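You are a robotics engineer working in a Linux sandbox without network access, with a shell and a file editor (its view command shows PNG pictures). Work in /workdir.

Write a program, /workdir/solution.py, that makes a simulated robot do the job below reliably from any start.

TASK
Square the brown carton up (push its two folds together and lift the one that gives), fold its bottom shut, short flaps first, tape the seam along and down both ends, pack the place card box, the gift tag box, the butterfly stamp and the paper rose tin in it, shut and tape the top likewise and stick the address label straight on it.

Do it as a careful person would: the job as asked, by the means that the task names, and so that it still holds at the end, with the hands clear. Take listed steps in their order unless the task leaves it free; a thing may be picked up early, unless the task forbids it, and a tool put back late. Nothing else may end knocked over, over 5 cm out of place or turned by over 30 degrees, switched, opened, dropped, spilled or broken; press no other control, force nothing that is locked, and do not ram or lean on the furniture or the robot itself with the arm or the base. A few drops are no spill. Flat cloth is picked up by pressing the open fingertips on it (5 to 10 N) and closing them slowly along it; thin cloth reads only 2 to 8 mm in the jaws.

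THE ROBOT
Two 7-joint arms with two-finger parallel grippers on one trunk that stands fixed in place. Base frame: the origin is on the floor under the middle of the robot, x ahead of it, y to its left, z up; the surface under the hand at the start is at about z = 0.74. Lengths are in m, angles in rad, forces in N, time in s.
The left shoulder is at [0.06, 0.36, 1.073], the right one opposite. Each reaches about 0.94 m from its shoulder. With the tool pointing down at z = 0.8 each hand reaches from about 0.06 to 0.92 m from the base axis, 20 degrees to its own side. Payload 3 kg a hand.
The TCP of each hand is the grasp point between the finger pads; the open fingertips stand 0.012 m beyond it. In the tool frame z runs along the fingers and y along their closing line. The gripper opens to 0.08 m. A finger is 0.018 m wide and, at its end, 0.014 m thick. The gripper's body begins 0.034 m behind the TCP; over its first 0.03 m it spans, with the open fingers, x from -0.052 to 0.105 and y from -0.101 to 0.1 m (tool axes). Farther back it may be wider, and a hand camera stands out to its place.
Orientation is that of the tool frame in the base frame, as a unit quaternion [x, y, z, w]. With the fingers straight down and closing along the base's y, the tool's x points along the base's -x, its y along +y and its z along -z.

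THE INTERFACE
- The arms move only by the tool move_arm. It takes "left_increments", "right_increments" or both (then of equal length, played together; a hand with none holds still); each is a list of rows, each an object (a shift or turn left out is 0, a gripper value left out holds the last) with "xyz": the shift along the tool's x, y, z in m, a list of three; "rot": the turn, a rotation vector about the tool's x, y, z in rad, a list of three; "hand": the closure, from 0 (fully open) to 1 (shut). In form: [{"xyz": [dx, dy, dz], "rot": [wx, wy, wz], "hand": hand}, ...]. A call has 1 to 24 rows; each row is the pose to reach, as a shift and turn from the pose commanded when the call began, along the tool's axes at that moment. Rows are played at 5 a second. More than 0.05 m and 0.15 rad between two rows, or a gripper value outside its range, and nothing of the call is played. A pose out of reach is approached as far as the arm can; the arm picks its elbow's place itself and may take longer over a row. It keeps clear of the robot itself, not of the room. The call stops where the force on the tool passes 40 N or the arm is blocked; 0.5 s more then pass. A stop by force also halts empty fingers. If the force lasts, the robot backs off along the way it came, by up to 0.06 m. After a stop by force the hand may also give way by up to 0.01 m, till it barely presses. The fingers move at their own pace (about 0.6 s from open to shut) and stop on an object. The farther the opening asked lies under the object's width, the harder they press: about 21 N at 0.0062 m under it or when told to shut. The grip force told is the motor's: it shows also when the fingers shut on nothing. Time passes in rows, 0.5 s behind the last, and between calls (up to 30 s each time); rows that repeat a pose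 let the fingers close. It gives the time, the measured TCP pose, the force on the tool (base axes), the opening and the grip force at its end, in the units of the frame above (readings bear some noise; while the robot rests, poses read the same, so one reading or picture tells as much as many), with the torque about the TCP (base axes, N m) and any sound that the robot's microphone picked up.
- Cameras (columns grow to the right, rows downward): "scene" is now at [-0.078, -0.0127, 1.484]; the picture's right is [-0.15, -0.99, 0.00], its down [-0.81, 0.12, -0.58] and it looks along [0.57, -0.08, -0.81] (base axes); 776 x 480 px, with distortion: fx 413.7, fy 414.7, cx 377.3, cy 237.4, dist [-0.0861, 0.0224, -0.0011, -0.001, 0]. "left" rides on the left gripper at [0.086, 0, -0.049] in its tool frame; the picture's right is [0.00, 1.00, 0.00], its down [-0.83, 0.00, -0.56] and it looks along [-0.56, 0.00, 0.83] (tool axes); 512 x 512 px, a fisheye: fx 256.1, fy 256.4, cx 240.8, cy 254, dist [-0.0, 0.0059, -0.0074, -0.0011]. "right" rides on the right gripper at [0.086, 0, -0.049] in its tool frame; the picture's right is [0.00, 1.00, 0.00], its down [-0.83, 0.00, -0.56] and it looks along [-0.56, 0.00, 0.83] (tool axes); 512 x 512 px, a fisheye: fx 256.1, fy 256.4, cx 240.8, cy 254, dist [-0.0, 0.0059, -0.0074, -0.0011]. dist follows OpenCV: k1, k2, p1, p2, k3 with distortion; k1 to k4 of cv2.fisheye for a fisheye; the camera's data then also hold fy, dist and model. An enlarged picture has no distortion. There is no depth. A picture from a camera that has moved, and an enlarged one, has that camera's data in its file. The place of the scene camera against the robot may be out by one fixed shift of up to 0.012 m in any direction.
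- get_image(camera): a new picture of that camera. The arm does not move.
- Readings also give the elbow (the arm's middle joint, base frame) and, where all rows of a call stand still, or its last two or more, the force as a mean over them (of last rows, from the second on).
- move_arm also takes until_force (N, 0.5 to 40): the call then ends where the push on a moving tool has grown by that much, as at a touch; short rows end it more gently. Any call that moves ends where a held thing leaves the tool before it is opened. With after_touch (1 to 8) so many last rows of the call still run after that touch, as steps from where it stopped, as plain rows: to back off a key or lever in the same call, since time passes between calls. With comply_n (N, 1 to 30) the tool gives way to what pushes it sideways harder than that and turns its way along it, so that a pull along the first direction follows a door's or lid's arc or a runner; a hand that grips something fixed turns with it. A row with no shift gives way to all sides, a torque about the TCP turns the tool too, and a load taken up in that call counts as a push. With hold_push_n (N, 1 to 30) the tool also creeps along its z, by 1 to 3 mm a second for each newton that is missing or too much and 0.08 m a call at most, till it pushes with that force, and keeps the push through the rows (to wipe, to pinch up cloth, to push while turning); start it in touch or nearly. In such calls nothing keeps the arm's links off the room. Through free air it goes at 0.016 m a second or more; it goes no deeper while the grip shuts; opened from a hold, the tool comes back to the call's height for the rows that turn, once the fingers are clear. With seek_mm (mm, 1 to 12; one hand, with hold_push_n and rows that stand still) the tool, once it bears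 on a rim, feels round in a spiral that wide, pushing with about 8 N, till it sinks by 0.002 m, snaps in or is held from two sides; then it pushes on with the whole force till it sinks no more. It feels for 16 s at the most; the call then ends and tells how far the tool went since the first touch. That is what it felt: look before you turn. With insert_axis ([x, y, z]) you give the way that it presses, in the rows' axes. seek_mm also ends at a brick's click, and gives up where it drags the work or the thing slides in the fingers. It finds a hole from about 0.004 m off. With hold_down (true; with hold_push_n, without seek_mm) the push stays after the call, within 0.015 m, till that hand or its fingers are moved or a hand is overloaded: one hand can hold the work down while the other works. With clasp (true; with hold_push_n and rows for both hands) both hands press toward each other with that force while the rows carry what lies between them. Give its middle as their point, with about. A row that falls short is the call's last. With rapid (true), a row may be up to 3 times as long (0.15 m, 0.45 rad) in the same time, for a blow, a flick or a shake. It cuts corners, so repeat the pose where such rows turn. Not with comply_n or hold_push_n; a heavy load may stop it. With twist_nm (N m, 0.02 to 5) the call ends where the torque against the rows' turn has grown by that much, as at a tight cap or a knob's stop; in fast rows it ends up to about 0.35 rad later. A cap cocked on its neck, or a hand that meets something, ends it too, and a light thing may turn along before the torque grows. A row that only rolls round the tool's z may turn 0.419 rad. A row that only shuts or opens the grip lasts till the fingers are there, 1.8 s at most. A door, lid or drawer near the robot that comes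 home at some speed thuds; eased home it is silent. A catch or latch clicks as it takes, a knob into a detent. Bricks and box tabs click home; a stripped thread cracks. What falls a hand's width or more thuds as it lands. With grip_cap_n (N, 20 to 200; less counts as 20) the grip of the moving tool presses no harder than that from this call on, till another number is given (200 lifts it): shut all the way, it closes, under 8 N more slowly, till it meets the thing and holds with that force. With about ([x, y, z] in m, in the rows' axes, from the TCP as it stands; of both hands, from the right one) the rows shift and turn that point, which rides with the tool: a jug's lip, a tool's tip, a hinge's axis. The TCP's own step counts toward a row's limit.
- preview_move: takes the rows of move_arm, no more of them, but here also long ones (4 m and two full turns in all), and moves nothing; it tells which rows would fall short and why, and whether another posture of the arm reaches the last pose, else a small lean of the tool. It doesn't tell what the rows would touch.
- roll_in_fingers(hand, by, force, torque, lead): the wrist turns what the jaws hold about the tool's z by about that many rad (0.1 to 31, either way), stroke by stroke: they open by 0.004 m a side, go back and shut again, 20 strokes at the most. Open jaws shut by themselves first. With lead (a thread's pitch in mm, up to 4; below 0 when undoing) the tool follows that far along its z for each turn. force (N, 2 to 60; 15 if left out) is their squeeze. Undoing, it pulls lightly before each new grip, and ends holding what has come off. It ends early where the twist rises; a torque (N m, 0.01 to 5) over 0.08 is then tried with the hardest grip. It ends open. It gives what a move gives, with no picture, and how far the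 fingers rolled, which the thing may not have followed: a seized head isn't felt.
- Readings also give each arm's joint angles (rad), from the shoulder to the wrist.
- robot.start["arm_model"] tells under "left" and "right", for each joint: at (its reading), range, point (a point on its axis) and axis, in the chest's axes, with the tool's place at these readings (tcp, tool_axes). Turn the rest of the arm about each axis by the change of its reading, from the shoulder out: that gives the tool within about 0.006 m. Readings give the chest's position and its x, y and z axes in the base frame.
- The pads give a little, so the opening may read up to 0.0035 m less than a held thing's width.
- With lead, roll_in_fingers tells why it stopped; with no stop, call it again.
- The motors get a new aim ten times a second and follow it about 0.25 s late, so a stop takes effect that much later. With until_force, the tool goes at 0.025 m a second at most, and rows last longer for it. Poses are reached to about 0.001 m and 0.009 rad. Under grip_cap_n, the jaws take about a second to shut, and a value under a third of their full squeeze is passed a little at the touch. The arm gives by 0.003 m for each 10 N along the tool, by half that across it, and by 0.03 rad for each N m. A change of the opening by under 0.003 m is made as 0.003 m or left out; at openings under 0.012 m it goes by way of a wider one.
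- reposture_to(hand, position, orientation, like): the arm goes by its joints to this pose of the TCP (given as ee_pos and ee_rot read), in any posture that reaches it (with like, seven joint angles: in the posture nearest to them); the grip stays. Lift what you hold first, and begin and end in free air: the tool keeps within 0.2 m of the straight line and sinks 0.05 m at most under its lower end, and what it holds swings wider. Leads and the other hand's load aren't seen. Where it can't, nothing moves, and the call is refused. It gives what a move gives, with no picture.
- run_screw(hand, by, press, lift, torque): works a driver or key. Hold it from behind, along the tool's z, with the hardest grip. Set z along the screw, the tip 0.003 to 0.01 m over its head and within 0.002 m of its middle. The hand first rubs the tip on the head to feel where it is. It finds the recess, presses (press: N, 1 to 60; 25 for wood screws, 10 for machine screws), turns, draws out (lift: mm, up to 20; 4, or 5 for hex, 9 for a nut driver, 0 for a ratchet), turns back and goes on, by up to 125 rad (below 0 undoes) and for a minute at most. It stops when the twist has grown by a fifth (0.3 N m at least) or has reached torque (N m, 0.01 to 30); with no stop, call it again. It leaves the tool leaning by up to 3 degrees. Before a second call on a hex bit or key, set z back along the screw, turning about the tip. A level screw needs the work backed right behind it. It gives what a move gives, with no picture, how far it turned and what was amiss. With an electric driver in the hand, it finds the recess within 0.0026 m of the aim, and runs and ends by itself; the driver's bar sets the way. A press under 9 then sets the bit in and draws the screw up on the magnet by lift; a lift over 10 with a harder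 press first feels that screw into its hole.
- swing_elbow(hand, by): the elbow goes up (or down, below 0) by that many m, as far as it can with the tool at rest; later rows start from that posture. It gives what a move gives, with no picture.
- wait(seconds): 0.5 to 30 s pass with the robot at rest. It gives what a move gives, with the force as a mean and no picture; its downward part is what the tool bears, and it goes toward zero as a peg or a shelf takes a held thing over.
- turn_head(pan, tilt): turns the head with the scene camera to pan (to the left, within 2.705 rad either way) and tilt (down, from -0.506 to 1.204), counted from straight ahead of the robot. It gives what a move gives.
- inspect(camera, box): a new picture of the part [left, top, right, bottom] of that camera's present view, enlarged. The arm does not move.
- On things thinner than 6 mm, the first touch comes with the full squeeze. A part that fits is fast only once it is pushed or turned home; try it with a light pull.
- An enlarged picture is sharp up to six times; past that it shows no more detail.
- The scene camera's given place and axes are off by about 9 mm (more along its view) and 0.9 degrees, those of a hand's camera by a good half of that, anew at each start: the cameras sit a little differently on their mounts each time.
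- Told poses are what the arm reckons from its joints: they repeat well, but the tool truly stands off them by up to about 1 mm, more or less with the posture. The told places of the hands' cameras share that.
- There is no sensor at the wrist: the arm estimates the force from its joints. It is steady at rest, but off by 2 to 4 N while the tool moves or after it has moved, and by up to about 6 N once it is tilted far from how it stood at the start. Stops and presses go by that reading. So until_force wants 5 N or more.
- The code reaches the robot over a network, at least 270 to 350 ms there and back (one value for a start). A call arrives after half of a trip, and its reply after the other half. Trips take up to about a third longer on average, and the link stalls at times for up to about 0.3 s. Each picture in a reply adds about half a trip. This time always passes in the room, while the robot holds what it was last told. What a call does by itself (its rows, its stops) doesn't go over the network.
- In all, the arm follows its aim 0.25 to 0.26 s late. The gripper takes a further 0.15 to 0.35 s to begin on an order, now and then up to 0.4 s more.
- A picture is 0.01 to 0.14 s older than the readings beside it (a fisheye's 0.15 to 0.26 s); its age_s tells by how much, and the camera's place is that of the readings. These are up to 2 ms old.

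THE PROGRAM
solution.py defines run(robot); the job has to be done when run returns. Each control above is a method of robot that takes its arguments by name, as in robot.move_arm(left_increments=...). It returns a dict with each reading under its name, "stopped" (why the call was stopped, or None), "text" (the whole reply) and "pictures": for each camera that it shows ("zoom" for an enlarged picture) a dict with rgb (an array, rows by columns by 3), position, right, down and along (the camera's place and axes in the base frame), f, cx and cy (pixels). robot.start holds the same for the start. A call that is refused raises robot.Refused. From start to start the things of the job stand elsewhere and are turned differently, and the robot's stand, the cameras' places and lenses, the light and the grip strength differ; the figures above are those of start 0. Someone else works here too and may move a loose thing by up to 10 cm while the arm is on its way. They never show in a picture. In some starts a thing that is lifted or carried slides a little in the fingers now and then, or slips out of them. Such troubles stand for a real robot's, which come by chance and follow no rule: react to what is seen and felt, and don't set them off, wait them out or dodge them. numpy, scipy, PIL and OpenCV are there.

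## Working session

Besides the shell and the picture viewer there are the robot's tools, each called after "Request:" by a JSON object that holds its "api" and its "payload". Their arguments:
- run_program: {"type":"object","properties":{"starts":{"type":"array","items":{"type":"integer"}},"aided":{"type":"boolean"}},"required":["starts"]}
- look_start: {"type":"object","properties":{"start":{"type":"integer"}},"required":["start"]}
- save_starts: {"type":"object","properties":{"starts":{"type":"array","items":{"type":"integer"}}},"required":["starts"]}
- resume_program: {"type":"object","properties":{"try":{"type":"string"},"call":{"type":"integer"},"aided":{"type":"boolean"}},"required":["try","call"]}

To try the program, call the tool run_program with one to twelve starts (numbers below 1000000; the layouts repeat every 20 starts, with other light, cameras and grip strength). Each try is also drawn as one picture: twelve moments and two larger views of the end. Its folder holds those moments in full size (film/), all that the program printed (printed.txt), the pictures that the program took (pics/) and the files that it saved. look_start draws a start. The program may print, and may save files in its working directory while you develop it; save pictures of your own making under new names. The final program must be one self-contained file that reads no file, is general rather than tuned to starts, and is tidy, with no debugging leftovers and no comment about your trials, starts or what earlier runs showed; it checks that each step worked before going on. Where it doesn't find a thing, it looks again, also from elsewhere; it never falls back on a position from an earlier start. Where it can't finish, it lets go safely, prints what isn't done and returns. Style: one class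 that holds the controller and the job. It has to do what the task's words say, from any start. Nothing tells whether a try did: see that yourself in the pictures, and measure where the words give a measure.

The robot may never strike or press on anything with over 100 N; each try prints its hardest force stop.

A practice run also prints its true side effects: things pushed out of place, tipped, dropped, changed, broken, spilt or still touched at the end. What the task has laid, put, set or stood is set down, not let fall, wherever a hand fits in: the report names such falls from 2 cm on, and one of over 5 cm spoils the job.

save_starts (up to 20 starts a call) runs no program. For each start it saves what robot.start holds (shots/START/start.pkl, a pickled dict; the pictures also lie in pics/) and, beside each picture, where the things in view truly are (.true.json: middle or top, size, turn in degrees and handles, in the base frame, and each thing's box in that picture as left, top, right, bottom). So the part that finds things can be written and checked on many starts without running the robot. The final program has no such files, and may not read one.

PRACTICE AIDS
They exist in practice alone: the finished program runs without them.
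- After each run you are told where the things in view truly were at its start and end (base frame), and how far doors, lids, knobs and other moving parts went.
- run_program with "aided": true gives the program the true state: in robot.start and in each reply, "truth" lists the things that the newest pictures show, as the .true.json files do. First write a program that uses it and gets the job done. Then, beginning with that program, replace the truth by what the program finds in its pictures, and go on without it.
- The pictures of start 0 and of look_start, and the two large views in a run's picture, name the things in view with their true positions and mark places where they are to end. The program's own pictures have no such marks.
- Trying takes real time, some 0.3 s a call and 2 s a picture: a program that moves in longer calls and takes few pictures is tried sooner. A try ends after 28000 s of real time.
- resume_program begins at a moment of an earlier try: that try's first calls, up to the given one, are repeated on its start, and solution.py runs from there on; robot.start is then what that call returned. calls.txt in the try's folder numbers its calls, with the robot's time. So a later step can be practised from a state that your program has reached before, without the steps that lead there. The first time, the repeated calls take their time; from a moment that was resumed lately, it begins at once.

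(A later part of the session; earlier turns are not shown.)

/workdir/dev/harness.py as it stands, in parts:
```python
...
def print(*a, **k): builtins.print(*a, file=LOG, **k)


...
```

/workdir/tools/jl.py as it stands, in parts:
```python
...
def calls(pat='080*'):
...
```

```bash
cd /workdir; cat src/10_move.py src/90_run.py
```

```text
class CartonPacker:
    def __init__(self, robot):
        self.robot = robot
        self.state = dict(robot.start)
        self.arms = robot.start['arm_model']
        self.aim = {hand: self.pose(hand) for hand in SIDE}
        self.places = {}
        self.whites = {}
        self.mounts = {camera: (np.zeros(3), Rotation.identity()) for camera in ('scene', *SIDE)}
        self.shapes = []  # those that the carton may have by now
        self.outsets = {hand: self.joints(hand) for hand in SIDE}  # the postures in which the last steps began
        self.jams = []  # outsets from which a hand fell short in the present action
        self.held = {}  # what each hand carries or holds down
        self.stray = None  # what has slipped out of a hand and is not found yet
        self.scene = None
        self.wall = None  # the y at which the table ends at the wall on the right
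        self.gun_home = self.gun_left = None  # where the gun belongs, and where the hand last left it
        self.lowering = None  # the steps that lay the gun down when it hangs from the hand

    # ------------------------------------------------------------------ moving

    def call(self, control, **arguments):
        try:
            reply = getattr(self.robot, control)(**arguments)
        except self.robot.Refused as refusal:
            raise RuntimeError(f'{control} was refused: {refusal}') from refusal
        self.state.update(reply)
        return reply

    def pose(self, hand):
        return np.array(self.state[f'{hand}_ee_pos']), Rotation.from_quat(self.state[f'{hand}_ee_rot'])

    def force(self, hand):
        return np.array(self.state[f'{hand}_force'])

    def gap(self, hand):
        return self.state[f'{hand}_finger_gap']

    def joints(self, hand):
        return np.array([self.state[f'{hand}_joint angles']])

    def arrived(self, hand):
        """Whether the hand is at its aim, allowing for how far the arm gives under load."""
        (point, attitude), (aim, aimed) = self.pose(hand), self.aim[hand]
        return (np.linalg.norm(point - aim) < 0.006 + np.linalg.norm(self.force(hand)) / 2200
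                and (attitude.inv() * aimed).magnitude() < 0.08)

    def increments(self, hands, steps, **closure):
        """Steps as the robot takes them: from the present aim and along the tool's axes."""
        rows = {}
        for hand in hands:
            origin, back = self.aim[hand][0], self.aim[hand][1].inv()
            rows[f'{hand}_increments'] = [
                {'xyz': back.apply(step[hand][0] - origin).tolist(), 'rot': (back * step[hand][1]).as_rotvec().tolist(),
                 **closure} for step in steps if hand in step]
        return rows

    def move(self, *steps, pace=0.045, gap=None, dwell=0, roughly=False, **options):
        """Goes through the steps in straight lines, pace m a row.

        Returns False if until_force ended it or if, going roughly, a hand fell short."""
        hands = [hand for hand in SIDE if any(hand in step for step in steps)]
        rows = rows_through({hand: self.aim[hand] for hand in hands}, steps, pace)
        rows += rows[-1:] * dwell
        closure = {} if gap is None else {'hand': 1 - gap / 0.08}
        for first in range(0, len(rows), 24):
            batch = rows[first:first + 24]
            stopped = self.call('move_arm', **self.increments(hands, batch, **closure), **options)['stopped'] or ''
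            self.aim.update(batch[-1])
            short = [hand for hand in hands if not self.arrived(hand)]
            if stopped or short:
                self.aim.update({hand: self.pose(hand) for hand in SIDE if hand in hands or f'{hand} hand' in stopped})
            self.check_loads(stopped)
            if 'left the tool' in stopped:  # it was only brushed, not carried
                row = int(re.search(r'row (\d+)', stopped)[1])
                return self.move(*rows[first + row - 1:], pace=pace, gap=gap, roughly=roughly, **options)
            if 'until_force' in options if stopped else short and roughly:
                return False
            if stopped or short:
                self.jams += [(hand, self.outsets[hand]) for hand in short]
                raise RuntimeError(stopped or f'the {short[0]} hand fell short of its pose')
        return True

    def check_loads(self, stopped):
        """Raises if a thing has slipped out of a hand, and notes where that was."""
        widths = {'gun': HANDLE, **{name: size[1] for name, size in GOODS.items()}}
        for hand, name in list(self.held.items()):
            gone = 'left the tool' in stopped and f'{hand} hand' in stopped
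            if gone or self.gap(hand) < widths.get(name, 0) - 0.008:
                del self.held[hand]
                self.stray, self.lowering = name, None
                self.places[name] = np.append(self.pose(hand)[0][:2], (TABLE, 0))
                raise RuntimeError(f'the {name} slipped out of the {hand} hand')

    def shift(self, hands, by, **options):
        return self.move(shifted({hand: self.aim[hand] for hand in hands}, by), **options)

    def grip(self, hand, gap, **options):
        self.move({hand: self.aim[hand]}, gap=gap, dwell=3, **options)

    def press(self, hand, direction, force, most):
        """Goes on along a direction until the hand is pushed back with that force or the work gives way.

        Tells how far it went."""
        free, gone, given = self.force(hand), 0.0, 0.0
        while (missing := force - (free - self.force(hand)) @ direction) > 0 and given < 0.0025:
            if gone > most:
                raise RuntimeError(f'the {hand} hand found nothing to press on')
            stride = np.clip(missing / 2200, 0.0008, 0.003)
            self.shift([hand], stride * direction)
            gone, given = gone + stride, given + stride * (missing < force / 2)
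        return gone

    def repose(self, hand, pose, like):
        """Goes through free air by the joints, into the posture nearest to the given one. Tells whether it can."""
        try:
            reply = self.robot.reposture_to(hand=hand, position=pose[0].tolist(),
                                            orientation=pose[1].as_quat().tolist(), like=list(like))
        except self.robot.Refused:
            return False
        self.state.update(reply)
        self.aim[hand] = self.pose(hand)
        self.check_loads(reply['stopped'] or '')
        if reply['stopped']:
            raise RuntimeError(reply['stopped'])
        return True

    def repose_by_halves(self, hand, pose, like):
        """Goes into a posture by way of the one halfway there, unless the tool sinks or swings far for that."""
        halfway, ends = (self.joints(hand) + like) / 2, np.array([self.aim[hand][0], pose[0]])
        _, _, (point,), attitude = self.chain(hand, halfway)
        return (point[2] > ends[:, 2].min() - 0.02 and np.linalg.norm(point - ends.mean(0)) < 0.25
                and self.repose(hand, (point, attitude[0]), halfway[0]) and self.repose(hand, pose, like))

    def chain(self, hand, joints):
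        """For rows of joint angles: a point on each joint's axis, the axes, the TCP and the tool's attitude."""
        arm, spin, shift, points, axes = self.arms[hand], np.eye(3), np.array(self.state['chest position']), [], []
        for point, axis, angles in zip(arm['point'], arm['axis'], (joints - arm['at']).T):
            points.append(shift + spin @ point)
            axes.append(spin @ unit(axis))
            spin = spin @ Rotation.from_rotvec(np.outer(angles, unit(axis))).as_matrix()
            shift = points[-1] - spin @ point
        return points, axes, shift + spin @ arm['tcp'], Rotation.from_matrix(spin @ np.transpose(arm['tool_axes']))

    def toward(self, hand, joints, pose):
        """Brings rows of joint angles nearer to a pose by the least change, as the robot does.

        Also tells what leeway each had: at the joints' limits, to keep the elbow up and out of view, to keep the
        arm off the wall on its right, and between the bulges of its forearm and its shoulder."""
        (points, axes, tcp, attitude), side = self.chain(hand, joints), SIDE[hand]
        miss = np.c_[pose[0] - tcp, (pose[1] * attitude.inv()).as_rotvec()]
        slopes = np.stack([np.hstack(np.broadcast_arrays(np.cross(axis, tcp - point), axis))
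                           for point, axis in zip(points, axes)], 1)
        change = (slopes @ np.linalg.solve(slopes.swapaxes(1, 2) @ slopes + 1e-4 * np.eye(6), miss[..., None]))[..., 0]
        (low, high), elbow = np.transpose(self.arms[hand]['range']), points[3]
        forearm = points[5] + axes[4] * ((elbow - points[5]) * axes[4]).sum(1, keepdims=True)
        bulges = np.min([np.linalg.norm(points[5] - side * 0.09 * axes[5] - points[1] + out * axes[1], axis=1)
                         for out in (-0.075, 0.075)], axis=0)
        leeway = np.c_[joints - low, high - joints, 3 * (side * elbow[:, 1] - 0.15), 3 * (elbow[:, 2] - 1),
                       6 * (np.minimum(elbow[:, 1] - 0.015, forearm[:, 1]) - self.wall - 0.01), 6 * (bulges - 0.13),
                       1 - 20 * np.linalg.norm(miss, axis=1)]
        return joints + change / np.maximum(np.abs(change).max(1, keepdims=True) / 0.5, 1), leeway

    def strain(self, hand, joints, pose, steps):
        """How near the arm comes to its limits on its way from a pose through the steps, for each posture to start in.

        Each limit that it reaches counts as 1; those that it passes count more, and so does a jam from that posture.
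        As the arm may swing its elbow a little otherwise, the postures on either side count too."""
        jammed = sum(np.abs(joints - outset).max(1) < 0.5 for other, outset in self.jams if other == hand)
        least, joints = np.inf, np.vstack([joints + swing * np.eye(7)[2] for swing in (-0.2, 0, 0.2)])
        for row in rows_through({hand: pose}, steps):
            joints, leeway = self.toward(hand, self.toward(hand, joints, row[hand])[0], row[hand])
            least = np.minimum(least, leeway)
        strain = (np.exp(-np.maximum(least, 0) / LEEWAY) - np.minimum(least, 0) / LEEWAY).sum(1)
        return np.average(np.minimum(strain, 12).reshape(3, -1), axis=0, weights=(1, 4, 1)) + 2 * jammed

    def prepare(self, hand, pose, steps, most=np.inf):
        """Goes to a pose in another posture if the arm has too little leeway to take the steps from there as it is.

        No joint turns by more than most for that."""
        self.outsets[hand] = self.joints(hand)
        as_it_is = self.strain(hand, self.joints(hand), self.aim[hand], [{hand: pose}, *steps])[0]
        if as_it_is < 0.2:
            return
        low, high = np.clip(np.transpose(self.arms[hand]['range']), self.joints(hand) - most, self.joints(hand) + most)
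        postures = np.random.default_rng(0).uniform(low, high, (400, 7))
        for _ in range(25):
            postures, leeway = self.toward(hand, np.clip(postures, low, high), pose)
        postures = postures[(leeway.min(1) > 0) & (leeway[:, -1] > 0.9)]
        if not len(postures):
            return
        strain = self.strain(hand, postures, pose, [{hand: pose}, *steps])
        strain += 0.02 * np.abs(postures - self.joints(hand)).sum(1) + (postures[:, 1] < -0.6)  # shoulder turned over
        better = []
        while strain.min() < as_it_is - 0.05:
            better.append(postures[strain.argmin()])
            strain[np.abs(postures - better[-1]).max(1) < 0.5] = np.inf
        if (any(self.repose(hand, pose, posture) for posture in better)
                or as_it_is > 2.5 and any(self.repose_by_halves(hand, pose, posture) for posture in better)):
            self.outsets[hand] = self.joints(hand)

    def carry(self, hand, *steps):
        """Takes a load through the steps, if need be with the elbow swung or from higher up in another posture."""
        self.prepare(hand, self.aim[hand], steps, most=0.8)
        if self.strain(hand, self.joints(hand), self.aim[hand], steps)[0] > 2.5:
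            self.rise([hand], 1.15)
            self.prepare(hand, overhead(steps[0], 1.15)[hand], steps)
        self.move(steps[0], *steps)

    def rise(self, hands, height=1.05):
        low = {hand: self.aim[hand] for hand in hands if self.aim[hand][0][2] < height - 0.005}
        if low and not self.move(overhead(low, height), roughly=True):
            if min(self.aim[hand][0][2] for hand in low) < height - 0.06:
                raise RuntimeError('a hand cannot be raised')

    def rest(self, hands=tuple(SIDE)):
        """Takes the hands that hold at most the label up and aside, out of the scene camera's view of the work."""
        hands = [hand for hand in hands if self.held.get(hand) in (None, 'label')]
        if not hands:
            return
        homes = {hand: (np.array([0.6, 0.4 * SIDE[hand], 1.08]), DOWN) for hand in hands}
        raised = overhead({hand: self.aim[hand] for hand in hands}, 1.08)
        parted = {hand: (point + SIDE[hand] * np.clip(0.25 - SIDE[hand] * point[1], 0, 0.1) * Y, attitude)
                  for hand, (point, attitude) in raised.items()}
        self.move(raised, raised, parted, roughly=True)
        for hand in hands:
            if self.aim[hand][0][2] < 1.0:
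                self.move(overhead({hand: self.aim[hand]}, 1.08), roughly=True)
            far = np.abs(self.joints(hand) - AT_REST).max() > 0.6
            if far and not self.repose(hand, homes[hand], AT_REST):
                self.move({hand: (homes[hand][0], self.aim[hand][1])}, roughly=True)
                if not self.repose(hand, homes[hand], AT_REST):
                    self.repose_by_halves(hand, homes[hand], AT_REST)
        self.move(homes)

    # ------------------------------------------------------------------ the job

    def steps(self):
        """What is to be done, each step with its actions. An action that fails can be begun again."""
        return [('find the things', self.survey),
                ('square the carton up', self.make_room, self.square_up),
                ('stand it bottom up', self.stand_up),
                ('fold the bottom shut', lambda: self.fold_flaps(BOTTOM_UP, 0)),
                ('tape the bottom', *self.taping(BOTTOM_UP)),
                ('turn the carton over', self.lay_down, self.set_upright),
                ('spread the top flaps', self.spread_flaps),
                *((f'pack the {name}', lambda name=name: self.pack(name)) for name in GOODS),
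                ('fold the top shut', lambda: self.fold_flaps(UPRIGHT, SPREAD)),
                ('tape the top', *self.taping(UPRIGHT), self.tidy_gun),
                ('stick the label on', self.lay_label, self.smooth_label)]

    def let_go(self):
        """Puts back what the hands carry, lets go of all else and takes them away."""
        for hand in SIDE:
            name = self.held.get(hand)
            if name == 'gun':
                self.shift([hand], 0.06 * Z - 0.06 * heading(self.places['carton'][3] + 90), pace=0.01)
                self.put_gun_down()
            elif name in GOODS:
                self.put_back(name)
            elif name is None:
                self.shift([hand], 0.02 * Z, pace=0.005, gap=min(self.gap(hand) + 0.015, 0.08), roughly=True)
        if 'left' in self.held:
            self.release_flaps()
        self.rest()

    def put_label_back(self, hand):
        place = within(self.places['feeder'], (0.02, 0, 0, 0))
        self.make_way(hand)
        self.hover(place, self.laying(hand)[0], 0.02, None)
        self.play(place, *self.laying(hand), pace=0.005)
        self.release_label(hand, place)
        self.rest()

    def attempt(self, action):
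        self.jams = []
        for _ in range(3):
            try:
                if self.stray:
                    self.find_stray()
                action()
                return True
            except RuntimeError as trouble:
                if not self.recover(trouble):
                    break
        return False

    def recover(self, trouble):
        print(f'Trouble: {trouble}.')
        for _ in range(3):
            try:
                self.let_go()
                return True
            except RuntimeError as error:
                print(f'Trouble in letting go: {error}.')
        return False

    def run(self):
        steps = self.steps()
        while steps and all(self.attempt(action) for action in steps[0][1:]):
            steps.pop(0)
        for hand in [hand for hand, name in self.held.items() if name == 'label']:
            self.attempt(lambda: self.put_label_back(hand))
        print('Not done: ' + ', '.join(step[0] for step in steps) + '.' if steps else 'The job is done.')


def run(robot):
    CartonPacker(robot).run()
```

View /workdir/sheet0.png

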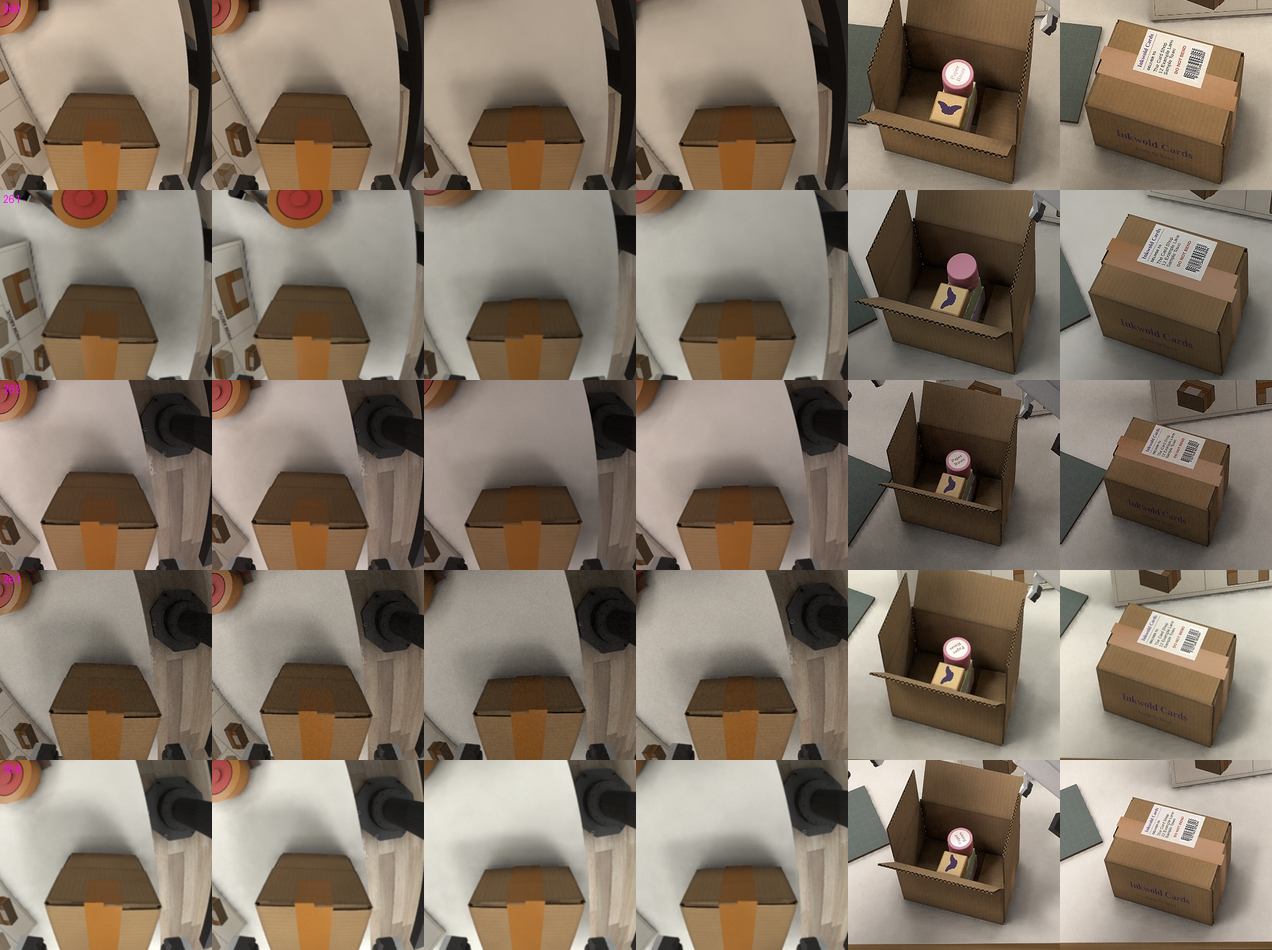

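View /workdir/sheet1.png

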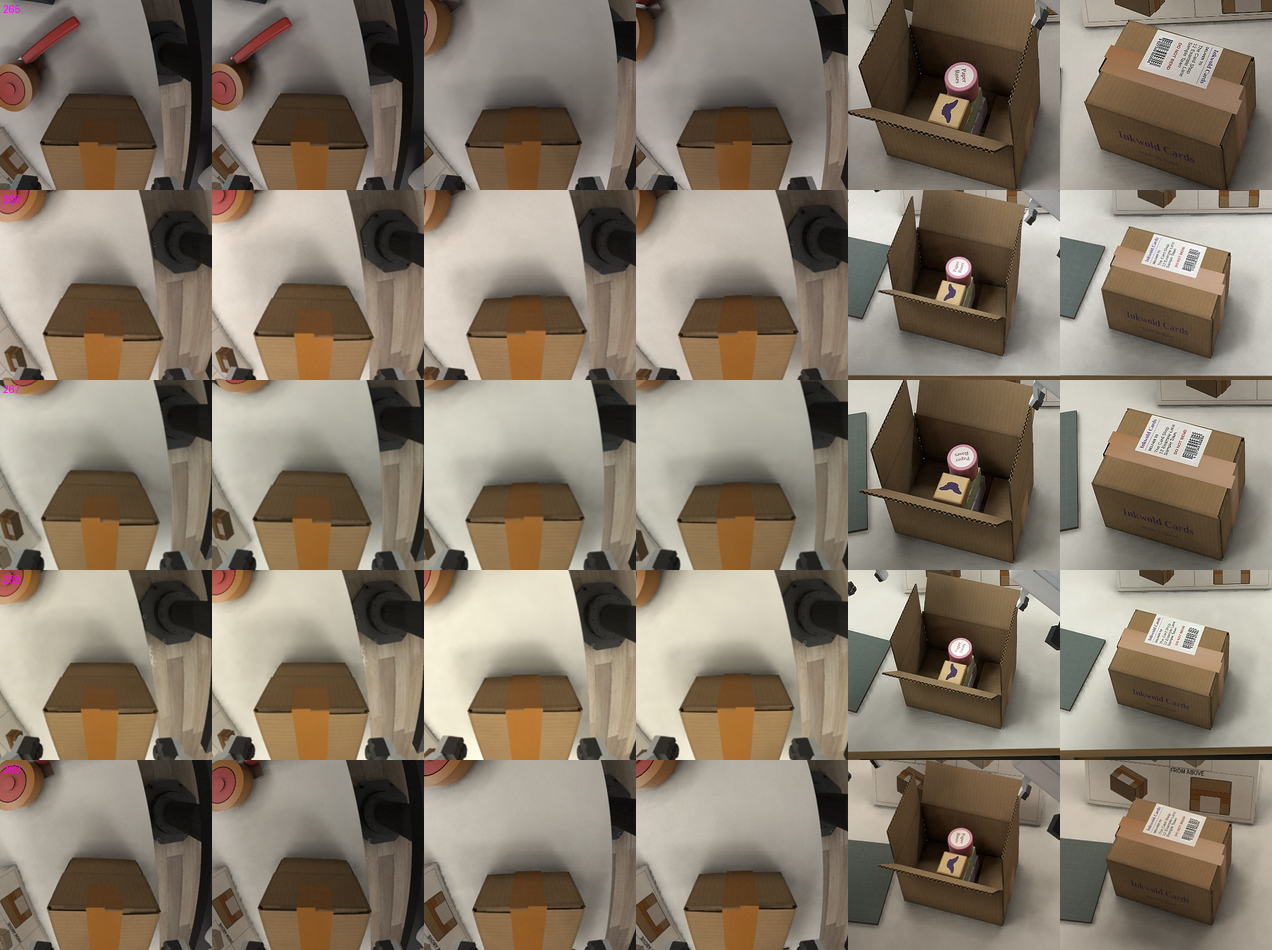

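```bash
cd /workdir; head -5 runs/113_start269/calls.txt; grep -n -i -E "stop|force" runs/113_start269/calls.txt | head -20; ls runs/113_start269/pics | wc -l
```

```text
1 1.2 s turn_head
2 3.1 s move_arm
3 7.2 s reposture_to
4 11.5 s reposture_to
5 12.5 s move_arm
188
```

```bash
cd /workdir; python3 - <<'E'
import difflib
def L(r): return [l.split() for l in open('runs/113_start%d/calls.txt'%r)]
a,b=L(264),L(269)
sm=difflib.SequenceMatcher(None,[x[3] for x in a],[x[3] for x in b],autojunk=False)
for op in sm.get_opcodes():
    if op[0]!='equal' and (op[4]-op[3])-(op[2]-op[1])>=3: print(op, b[op[3]], b[min(op[4],len(b)-1)])
E
ls runs/113_start269/pics/*.png | sed 's/.*\///' | tr '\n' ' '; echo; ls runs/113_start264/pics/*.png | sed 's/.*\///' | tr '\n' ' '
```

```text
('insert', 101, 101, 100, 110) ['101', '245.0', 's', 'move_arm'] ['111', '264.2', 's', 'reposture_to']
('insert', 271, 271, 283, 318) ['284', '639.0', 's', 'move_arm'] ['319', '699.7', 's', 'move_arm']
000_left.png 000_right.png 000_scene.png 008_scene.png 009_left.png 010_right.png 013_left.png 014_left.png 015_right.png 016_right.png 019_right.png 024_scene.png 025_scene.png 031_zoom.png 044_zoom.png 050_zoom.png 072_zoom.png 077_zoom.png 093_zoom.png 096_zoom.png 106_zoom.png 116_zoom.png 119_right.png 124_zoom.png 128_zoom.png 130_right.png 133_right.png 143_right.png 146_right.png 186_right.png 191_zoom.png 194_zoom.png 207_zoom.png 211_zoom.png 224_zoom.png 226_right.png 231_zoom.png 234_zoom.png 238_right.png 241_right.png 277_right.png 281_zoom.png 284_zoom.png 298_zoom.png 302_zoom.png 316_zoom.png 320_zoom.png 328_zoom.png 330_left.png 337_left.png 340_left.png 352_left.png 364_left.png 367_left.png 370_left.png 375_zoom.png 383_left.png 386_left.png 391_zoom.png 399_left.png 402_left.png 407_zoom.png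 414_left.png 418_left.png 423_zoom.png 430_zoom.png 440_zoom.png 450_zoom.png 452_right.png 458_zoom.png 461_zoom.png 464_right.png 467_right.png 501_right.png 505_zoom.png 509_zoom.png 521_zoom.png 524_zoom.png 537_zoom.png 539_right.png 545_zoom.png 548_zoom.png 551_right.png 554_right.png 589_right.png 592_zoom.png 593_zoom.png 594_zoom.png 597_right.png 604_zoom.png 606_zoom.png 623_zoom.png 637_zoom.png 638_zoom.png 
000_left.png 000_right.png 000_scene.png 008_scene.png 009_left.png 010_right.png 013_left.png 014_left.png 015_right.png 016_right.png 019_right.png 024_scene.png 025_scene.png 031_zoom.png 043_zoom.png 049_zoom.png 071_zoom.png 076_zoom.png 092_zoom.png 096_zoom.png 107_zoom.png 118_zoom.png 120_right.png 126_zoom.png 130_zoom.png 133_right.png 136_right.png 175_right.png 180_zoom.png 182_zoom.png 195_zoom.png 198_zoom.png 211_zoom.png 213_right.png 218_zoom.png 222_zoom.png 225_right.png 228_right.png 265_right.png 269_zoom.png 273_zoom.png 287_zoom.png 291_zoom.png 305_zoom.png 308_zoom.png 317_zoom.png 319_left.png 322_left.png 327_zoom.png 335_left.png 338_left.png 343_zoom.png 351_left.png 354_left.png 359_zoom.png 367_left.png 370_left.png 375_zoom.png 382_zoom.png 392_zoom.png 402_zoom.png 405_right.png 410_zoom.png 413_zoom.png 416_right.png 419_right.png 456_right.png 459_zoom.png 461_zoom.png 474_zoom.png 477_zoom.png 489_zoom.png 491_right.png 498_zoom.png 501_zoom.png 504_right.png 507_right.png 540_right.png 543_zoom.png 544_zoom.png 545_zoom.png 548_right.png 555_zoom.png 557_zoom.png 572_zoom.png 587_zoom.png 588_zoom.png 
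```

```bash
cd /workdir; cat src/40_carton.py
```

```text
    # ------------------------------------------------------------------ squaring up and turning over

    def play(self, place, *steps, **options):
        return self.move(*course(place, steps), **options)

    def hover(self, place, step, height, gap, onward=()):
        """Comes down to some way above a step, in a posture in which the arms can take it and the onward ones."""
        goal = placed(place, shifted(step, height * Z))
        aloft = max([1.05] + [TABLE + corners[:, 2].max() + 0.11 for corners in self.shapes])
        above = overhead(goal, aloft)
        self.rise(goal, aloft)
        for hand in goal:
            steps = [other for other in (goal, placed(place, step), *onward) if hand in other]
            self.prepare(hand, above[hand], [*steps, overhead(steps[-1])])
        self.move(above, above, goal, gap=gap)

    def approach(self, name, step, height, gap, onward=()):
        """Hovers over a thing and looks whether it is still there; if not, finds it anew and comes again."""
        hidden = False
        for _ in range(4):
            place = self.places[name]
            self.hover(place, step, height, gap, onward)
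            shows = self.see(name, self.look('scene', place), shown=0.5)
            if apart(self.places[name], place) < 0.014 and (shows or hidden):
                self.places[name] = place
                return place
            self.rest()
            self.places[name] = place
            hidden = apart(self.find(name), place) < 0.014
        raise RuntimeError(f'the {name} does not stay in one place')

    def squaring_place(self, things, tolerance=0.0):
        """Where the hands have most room and reach to square the carton up, and that room.

        It is the carton's own place if that nearly does."""
        place = self.places['flat carton']
        places = self.grid(place, np.arange(-10, 11) * 0.01, np.arange(-16, 17) * 0.005, np.arange(-9, 10) * 5)
        hands = self.swept(self.squaring())
        whole, walls = block(*BULK['flat carton'][0][:4], 0, count=10), block(-0.07, 0.07, -0.26, 0.11, 0, count=3)
        room = np.min([self.room(hands, places, things), self.room_to_slide(whole, place, places, things),
                       self.room(self.beads(walls), places, ['table edge'])], axis=0)
        strain = (np.maximum(np.abs(places[:, 3] - 4) - 14, 0) / 500
                  + np.maximum(np.abs(places[:, 0] - 0.51) - 0.09, 0) / 4
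                  + self.cramp([shifted(self.clasp(STAND_UP, 0, 0.03), -0.08 * Y)], places, 0.36) / 4)
        way = apart(places, place)
        merit = np.minimum(room, 0.013) - strain - 0.03 * way
        best = way.argmin() if merit[way.argmin()] > merit.max() - tolerance else merit.argmax()
        return places[best], room[best]

    def make_room(self):
        """Slides the gun aside if it is too near the carton for the one hand or too near the shoulder for the other."""
        things = self.around_carton()
        cramp = self.cramp([self.at_gun(*GUN_HELD)], self.places['gun'][None], GUN_SPAN)
        if self.squaring_place(things)[1] < 0.003 or cramp > 0.03:
            work = self.swept(course(self.squaring_place(things - {'gun'})[0], self.squaring()))
            self.slide_gun(lambda: self.gun_stand([self.at_gun(*GUN_HELD)], 'flat carton', work=work))

    def slide_flat(self, tolerance):
        """Slides the flat carton to where it is best squared up."""
        for _ in range(3):
            place, goal = self.places['flat carton'], self.squaring_place(self.around_carton(), tolerance)[0]
            if apart(goal, place) == 0:
                return
            there = self.approach('flat carton', self.on_flat(0.0125), 0.07, 0, [placed(goal, self.on_flat(0.0085))])
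            if apart(there, place) == 0:
                self.play(place, self.on_flat(0.017), pace=0.02)
                self.play(place, self.on_flat(0.0085), pace=0.003)
                self.play(goal, self.on_flat(0.0085), pace=0.005)
                self.shift(SIDE, 0.02 * Z, pace=0.01)
                self.rest()
                self.places['flat carton'], tolerance = goal, 0.008
                self.find('flat carton')

    def squeeze(self, place):
        """How hard the two hands press toward each other."""
        return (self.force('left') - self.force('right')) @ heading(place[3] + 90) / 2

    def open_folds(self):
        """Pushes the folds together and lifts the right one. It gives only if the push is level with its crease."""
        for attempt, offset in enumerate((0, 0.001, 0, -0.001, 0.002, 0)):
            self.slide_flat(0.008 if attempt else 0.003)
            steps = [{**step, **shifted({'right': step['right']}, offset * Z)} for step in self.raising()[:6]]
            place = self.places['flat carton']
            onward = course(place, self.raising() + self.overbending())
            if apart(self.approach('flat carton', steps[0], 0.07, 0.048, onward), place) > 0:
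                continue
            self.play(place, shifted(steps[0], 0.015 * Z), pace=0.03)
            self.play(place, steps[0], pace=0.004)
            free = self.squeeze(place)
            self.play(place, steps[1], pace=0.005)
            self.play(place, *steps[2:], pace=0.005)
            if 2.5 < self.squeeze(place) - free < 13:
                return place
            if self.squeeze(place) - free > 13:
                self.play(place, *steps[4::-1], pace=0.005)
            self.rest()
            self.find('flat carton')
        raise RuntimeError('neither fold gives')

    def square_up(self):
        """Opens the flat carton and bends its walls on past upright, as the card springs back."""
        place, steps = self.open_folds(), self.raising()
        self.play(place, *steps[6:], pace=0.01)
        left = {'left': steps[-1]['left']}
        self.play(place, shifted(left, (0, 0.02, 0.002)), pace=0.004)
        self.play(place, shifted(left, (0, 0.04, 0.04)), shifted(left, (0, 0.1, 0.2)))
        self.play(place, *self.overbending()[:6], pace=0.01)
        self.play(place, *self.overbending()[6:], pace=0.01)
        self.shift(['right'], 0.02 * Z, pace=0.006)
        self.shift(['right'], 0.1 * Z - 0.05 * Y, roughly=True)
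        del self.places['flat carton']
        self.leave(np.append(spot(place, (0, -0.08, 0)), place[3]), lying(BOTTOM_UP, 87, 83, 79, 75), 0)

    def leave(self, place, shapes, doubt=0.014):
        """Takes the hands away and looks whether the carton has the place and one of the shapes that it should."""
        self.rest()
        self.places['carton'], self.shapes = place, shapes
        if apart(self.find('carton'), place) < doubt:
            self.places['carton'] = place

    def station(self, mid, *steps):
        """The place with the most room to fold and tape the carton at, and to take these steps too."""
        top = mid + LID
        turning = [placed(np.array([0, 0, 0, yaw]), self.at_corners(diagonal, top - 0.025, 0.02))
                   for diagonal, yaws in ((1, (0, 50, 100)), (-1, (-80, -40, 0))) for yaw in yaws]
        folding = [self.beside_long_flaps(mid + HINGE, SPREAD if mid == UPRIGHT else 0)]
        taping = [self.with_roller(0.113, top, 50), self.with_roller(0.13, top - 0.055, 80)]
        places = self.grid(np.array([0, 0, TABLE, -15]), np.arange(0.4, 0.585, 0.005), np.arange(-0.07, 0.24, 0.005), 0)
        things = self.around_carton()
        room = np.min([self.room(self.swept(turning + folding + list(steps)), places, things),
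                       self.room(self.swept(taping), places, things - {'gun'}),
                       self.room(self.beads(disc(0, 0, 0.137, 0, count=48)), places, things),
                       self.room(self.beads(disc(0, 0, 0.118, 0)), places, ['table edge'])], axis=0)
        if mid == UPRIGHT:
            room = np.min([room] + [self.grasps(name, places)[1].max(0) + 0.004 for name in GOODS], axis=0)
        strain = (0.05 * np.linalg.norm(places[:, :2] - (0.51, 0.05), axis=1)
                  + (self.cramp(turning, places, 0.35) + self.cramp(steps, places, 0.25)) / 4)
        return self.roomiest(places, room, strain)

    def roll_over(self, hold, goal, shapes):
        """Clasps the carton by its end walls, rolls it by a quarter turn away from the robot and sets it down."""
        def rolling(start):
            return [placed(start + (goal - start) * angle / 90, self.clasp(hold, angle, -0.0035, 0.025))
                    for angle in range(0, 91, 6)]

        leaving = course(goal, [self.clasp(hold, 90, *row) for row in ((0.015, 0), (0.02, 0.06), (0.04, 0.12))])
        place = self.approach('carton', self.clasp(hold, 0, 0.03), 0.06, 0.04, rolling(self.places['carton']) + leaving)
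        self.play(place, self.clasp(hold, 0, 0.02), pace=0.012)
        free = self.squeeze(place)
        self.play(place, self.clasp(hold, 0, -0.0035), pace=0.004)
        if self.squeeze(place) - free < 2.5:
            raise RuntimeError('the carton is not between the hands')
        self.move(rolling(place)[0], pace=0.008)
        self.move(*rolling(place)[1:])
        self.play(goal, self.clasp(hold, 90, -0.0035), pace=0.004)
        for step, pace in zip(leaving, (0.005, 0.03, 0.045)):
            self.move(step, pace=pace)
        self.leave(goal, shapes)

    def stand_up(self):
        gun = self.places['gun']
        self.places['gun'] = self.gun_stand([self.at_gun(*GUN_HELD)])
        self.places['site'] = self.station(BOTTOM_UP, self.clasp(STAND_UP, 90, 0.015), self.clasp(LAY_DOWN, 0, 0.015))
        self.places['gun'] = gun
        self.roll_over(STAND_UP, self.places['site'], standing(BOTTOM_UP, 0, True))

    def lay_down(self):
        places = self.grid(self.places['carton'], np.arange(-8, 13) * 0.01, np.arange(-8, 9) * 0.01,
                           np.arange(-2, 7) * 5)
        steps = [self.clasp(LAY_DOWN, 90, 0.015), self.clasp(SET_UPRIGHT, 0, 0.015)]
        room = np.min([self.room(self.swept(steps), places, self.around_carton()),
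                       self.room(self.beads(block(-0.127, 0.053, -END, END, 0)), places, self.around_carton()),
                       self.room(self.beads(block(-0.06, 0.053, -END, END, 0)), places, ['table edge'])], axis=0)
        strain = (0.06 * np.linalg.norm((places - (0.55, 0.05, TABLE, -5)) * (1, 0.5, 0, 0.003), axis=1)
                  + self.cramp(steps, places, 0.3) / 4)
        self.roll_over(LAY_DOWN, self.roomiest(places, room, strain), lying(LID, 87.5, 90))

    def set_upright(self):
        self.places['site'] = self.station(UPRIGHT, self.clasp(SET_UPRIGHT, 90, 0.015))
        self.roll_over(SET_UPRIGHT, self.places['site'], standing(UPRIGHT, 0, True))

    def turn_on(self, mid, diagonal, yaw, onward):
        """Turns the shut carton to a yaw at its site, between fingers that stand round two opposite corners.

        Its ends are alike, so from then on it counts as being at the onward yaw."""
        def turning(start):
            return [placed(start + (goal - start) * k / 20, self.at_corners(diagonal, height, 0.0005))
                    for k in range(21)]

        site, height = self.places['site'], mid + LID - 0.025
        goal, clear = site + (0, 0, 0, yaw), self.at_corners(diagonal, height, 0.014)
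        place = self.approach('carton', clear, 0.06, 0.05, turning(self.places['carton']))
        self.play(place, clear, pace=0.02)
        self.move(turning(place)[0], pace=0.004)
        for first in (0, 5, 10, 15):
            self.places['carton'] = place + (goal - place) * (first + 2.5) / 20
            self.move(*turning(place)[first + 1:first + 6])
        self.play(goal, clear, pace=0.004)
        self.play(goal, shifted(clear, 0.06 * Z), pace=0.02)
        self.leave(site + (0, 0, 0, onward), self.shapes, 0)

    # ------------------------------------------------------------------ the flaps

    def fold_short_flaps(self, hinge, most):
        """Bends the short flaps right down to the end walls, from where they spring back to about level."""
        steps = [self.at_short_flaps(hinge, angle, np.interp(angle, (0, 90), (0.055, 0.038)),
                                     np.clip(165 - angle, -3, 30))
                 for angle in (-14, 0, 30, 60, 90, 110, 125, 140, 150, 160, 168, most, most, 160, 140, 120, 100, 80)]
        steps.append(shifted(steps[1], 0.1 * Z))
        place = self.approach('carton', steps[0], 0.09, 0.08, course(self.places['carton'], steps))
        self.play(place, steps[0], pace=0.03)
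        for part in (steps[1:8], steps[8:13], steps[13:-1]):
            self.play(place, *part, pace=0.007)
        self.play(place, steps[-1])

    def fold_long_flaps(self, hinge, spread):
        """Folds the long flaps down from how far they lean out. Returns False if they catch on the short ones."""
        start = self.beside_long_flaps(hinge, spread)
        steps = [self.at_long_flaps(hinge, angle, np.interp(angle, (0, 90), (0.052, 0.037)), min(15 + 0.3 * angle, 30))
                 for angle in (0, 15, 30, 45, 60, 75, 90, 100)]
        away = shifted(self.at_long_flaps(hinge, -10, 0.06, 15), 0.05 * Z)
        place = self.approach('carton', start, 0.06, 0.032, course(self.places['carton'], [*steps, away]))
        free = self.play(place, start, *steps[:4], pace=0.006, until_force=18)
        if free:
            self.play(place, *steps[4:], pace=0.006)
            self.play(place, self.at_long_flaps(hinge, 30, 0.06, 24), pace=0.01)
        self.play(place, away)
        return free

    def fold_flaps(self, mid, spread):
        for most in (175, 180, 184):
            self.fold_short_flaps(mid + HINGE, most)
            self.shapes = standing(mid, -spread)
            if self.fold_long_flaps(mid + HINGE, spread):
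                return self.leave(self.places['carton'], standing(mid, 42))
        raise RuntimeError('the long flaps catch on the short ones')

    def spread_flaps(self):
        """Bends the long top flaps outward, so that a hand fits in between."""
        hinge = UPRIGHT + HINGE
        start = self.at_long_flaps(hinge, 14, 0.06, 30, -1)
        bending = [self.at_long_flaps(hinge, angle, 0.06, 30 + angle / 4, -1) for angle in range(0, -91, -15)]
        easing = [self.at_long_flaps(hinge, angle, 0.06, 10, -1) for angle in (-65, -40, -15)]
        place = self.approach('carton', start, 0.08, 0.032, course(self.places['carton'], bending + easing))
        self.play(place, start, pace=0.02)
        self.play(place, *bending, pace=0.007)
        self.play(place, *easing, pace=0.01)
        self.leave(place, standing(UPRIGHT, -SPREAD, True))
```

```bash
cd /workdir; cat src/60_pack.py; P=runs/113_start269/pics; python3 tools/mont.py /tmp/m.png 4 0.62 $P/328_zoom.png $P/330_left.png $P/337_left.png $P/340_left.png $P/352_left.png $P/364_left.png $P/367_left.png $P/370_left.png; sed -n 280,322p runs/113_start269/calls.txt | tr '\n' ';'
```

```text
    # ------------------------------------------------------------------ the goods

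    def grasps(self, name, cartons):
        """The ways round in which a thing can be gripped, and their merits with the open carton at each of the places.

        What counts is room for the hand, reach, and little turning on the way to the carton."""
        (length, width, _), place, steps, merits = GOODS[name], self.places[name], [], []
        for yaw in range(0, 360, 180 if length > width else 90 if SEARCH[name][0] else 15):
            steps.append(placed(np.array([0, 0, 0, yaw]), self.at_goods(name)))
            step = placed(place, steps[-1])
            hand = self.swept([step, backed(step, 0.04)])
            room = np.minimum(self.room_left('open carton', cartons, hand),
                              self.room(hand, np.zeros((1, 4)), ['leaflet']))
            stretch = max(np.linalg.norm(wrist('left', step['left'])) - 0.76, 0)
            merits.append(np.minimum(room, 0.02) - abs(wrap(place[3] + yaw - 165)) / 20000 - stretch)
        return steps, np.array(merits)

    def best_grasp(self, name):
        """The best way round as things lie now, when the fingers also have to get down between the goods."""
        steps, merits = self.grasps(name, self.places['carton'][None])
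        place, others = self.places[name][None], self.around_carton() - {name, 'board'}
        rooms = [self.room_to_grip(step, GOODS[name][1] + SPARE, place, others) for step in steps]
        return steps[np.argmax(merits + 3 * np.minimum(rooms, 0))]

    def overlook(self, name):
        """A picture from above a thing, in which the goods that are still to be packed are found anew."""
        self.hover(np.zeros(4), self.view('left', name), 0, 0.08)
        picture = self.look('left')
        for other in GOODS.keys() & self.places.keys() - {self.stray}:
            self.see(other, picture, shown=1.5)
        return picture

    def take(self, name):
        """Grips a thing and lifts it. The more often that fails, the more room is made around it."""
        for failures in range(6):
            step, width = self.best_grasp(name), GOODS[name][1]
            if (self.grippable(name, step, width + SPARE * (1 + failures / 2), 'open carton')
                    and self.grasp(name, step, width, spare=SPARE)):
                self.held['left'] = name
                return self.shift(['left'], 0.04 * Z, pace=0.01)
            self.overlook(name)
        raise RuntimeError(f'the {name} could not be gripped')

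    def set_down(self, step):
        """Lowers what the left hand carries until it stands, at about this step, and lets go."""
        self.move(shifted(step, 0.025 * Z), pace=0.015)
        self.move(shifted(step, -0.002 * Z), pace=0.002, until_force=6)
        self.grip('left', GOODS[self.held.pop('left')][1] + 0.012)
        self.shift(['left'], 0.03 * Z, pace=0.01)
        self.rise(['left'])

    def pack(self, name):
        if name in self.places:
            _, _, x, z = STOWAGE[name]
            stowed = placed(np.array([x, 0, z, 180]), self.at_goods(name))
            self.take(name)
            self.set_down(placed(self.approach('carton', stowed, 0.2 - z, None), stowed))
            del self.places[name]

    def shows_outside(self):
        """Whether the stray thing shows on the table around where it slipped, from afar or from above."""
        slip, carton = self.places[self.stray], self.places['carton']
        for camera in ('scene', 'left'):
            if camera == 'left':
                beside = max((slip - carton)[:3] @ heading(carton[3] + 90), END + 0.03)
                self.hover(carton, {'left': (np.array([0.03, beside, 0.3]), DOWN)}, 0, 0.08)
            _, score = self.lie(self.look(camera), 0.25, 0.008)
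            room = self.room(UNDERFOOT, self.places[self.stray][None], ['carton', 'leaflet', 'table edge'])[0]
            if score > 0.4 and room > 0:
                return True
            self.places[self.stray] = slip
        return False

    def topple(self, name, failures):
        """Grips a thing that stands on its edge, leans it past its balance to the side with more room, and lets go."""
        def leant(angle):
            pivot, spin = np.sign(angle) * width / 2 * Y, turn(X, -angle)
            return {'left': (pivot + spin.apply((height - 0.003) * Z - pivot) + 0.003 * Z, spin * attitude)}

        (_, height, width), place = GOODS[self.stray], self.places[name]
        attitude = frame(-Z, -np.copysign(1, heading(place[3])[0]) * X)
        others = {*self.around_carton(), 'carton'} - {self.stray, 'board'}
        angle = max((-42, 42), key=lambda angle: self.room(self.swept([leant(angle)]), place[None], others)[0])
        if (self.grippable(name, leant(0), width + SPARE * (1 + failures), 'open carton')
                and self.grasp(name, leant(0), width, [placed(place, leant(angle))], SPARE, 0.02)):
            leaning_over = [leant(share * angle) for share in (0.25, 0.5, 0.75, 1)]
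            self.play(self.places[name], *leaning_over, pace=0.004, until_force=12)
            self.grip('left', width + 0.025)
            self.move(backed({'left': self.aim['left']}, 0.05), pace=0.01)
        self.rest(['left'])

    def lay_flat(self):
        """Looks from above at the stray thing, and topples it if it has landed on its edge."""
        for failures in range(6):
            name, _ = self.lie(self.overlook(self.stray), 0.07, 0.006)
            if name == self.stray:
                return
            self.topple(name, failures)
        raise RuntimeError(f'the {self.stray} does not lie flat')

    def put_back(self, name):
        place, step = self.places[name], self.best_grasp(name)
        self.hover(place, step, 0.06, None)
        self.set_down(placed(place, step))

280 628.5 s reposture_to;281 632.8 s reposture_to;282 633.9 s move_arm;283 634.2 s inspect;284 639.0 s move_arm;285 639.3 s get_image;286 640.7 s move_arm;287 642.9 s move_arm;288 644.1 s move_arm;289 646.2 s move_arm;290 650.1 s move_arm;291 650.4 s get_image;292 652.6 s move_arm;293 655.0 s move_arm;294 655.4 s get_image;295 659.8 s move_arm;296 660.8 s move_arm;297 661.9 s move_arm;298 662.9 s move_arm;299 664.1 s move_arm;300 666.0 s move_arm;301 667.8 s move_arm;302 670.2 s move_arm;303 671.4 s move_arm;304 673.6 s reposture_to;305 675.6 s move_arm;306 676.0 s get_image;307 680.4 s move_arm;308 681.5 s move_arm;309 682.5 s move_arm;310 683.5 s move_arm;311 684.5 s move_arm;312 685.5 s move_arm;313 687.6 s move_arm;314 689.2 s move_arm;315 691.3 s move_arm;316 693.1 s move_arm;317 693.4 s get_image;318 695.1 s move_arm;319 699.7 s move_arm;320 700.0 s get_image;321 701.5 s move_arm;322 703.9 s move_arm;
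```

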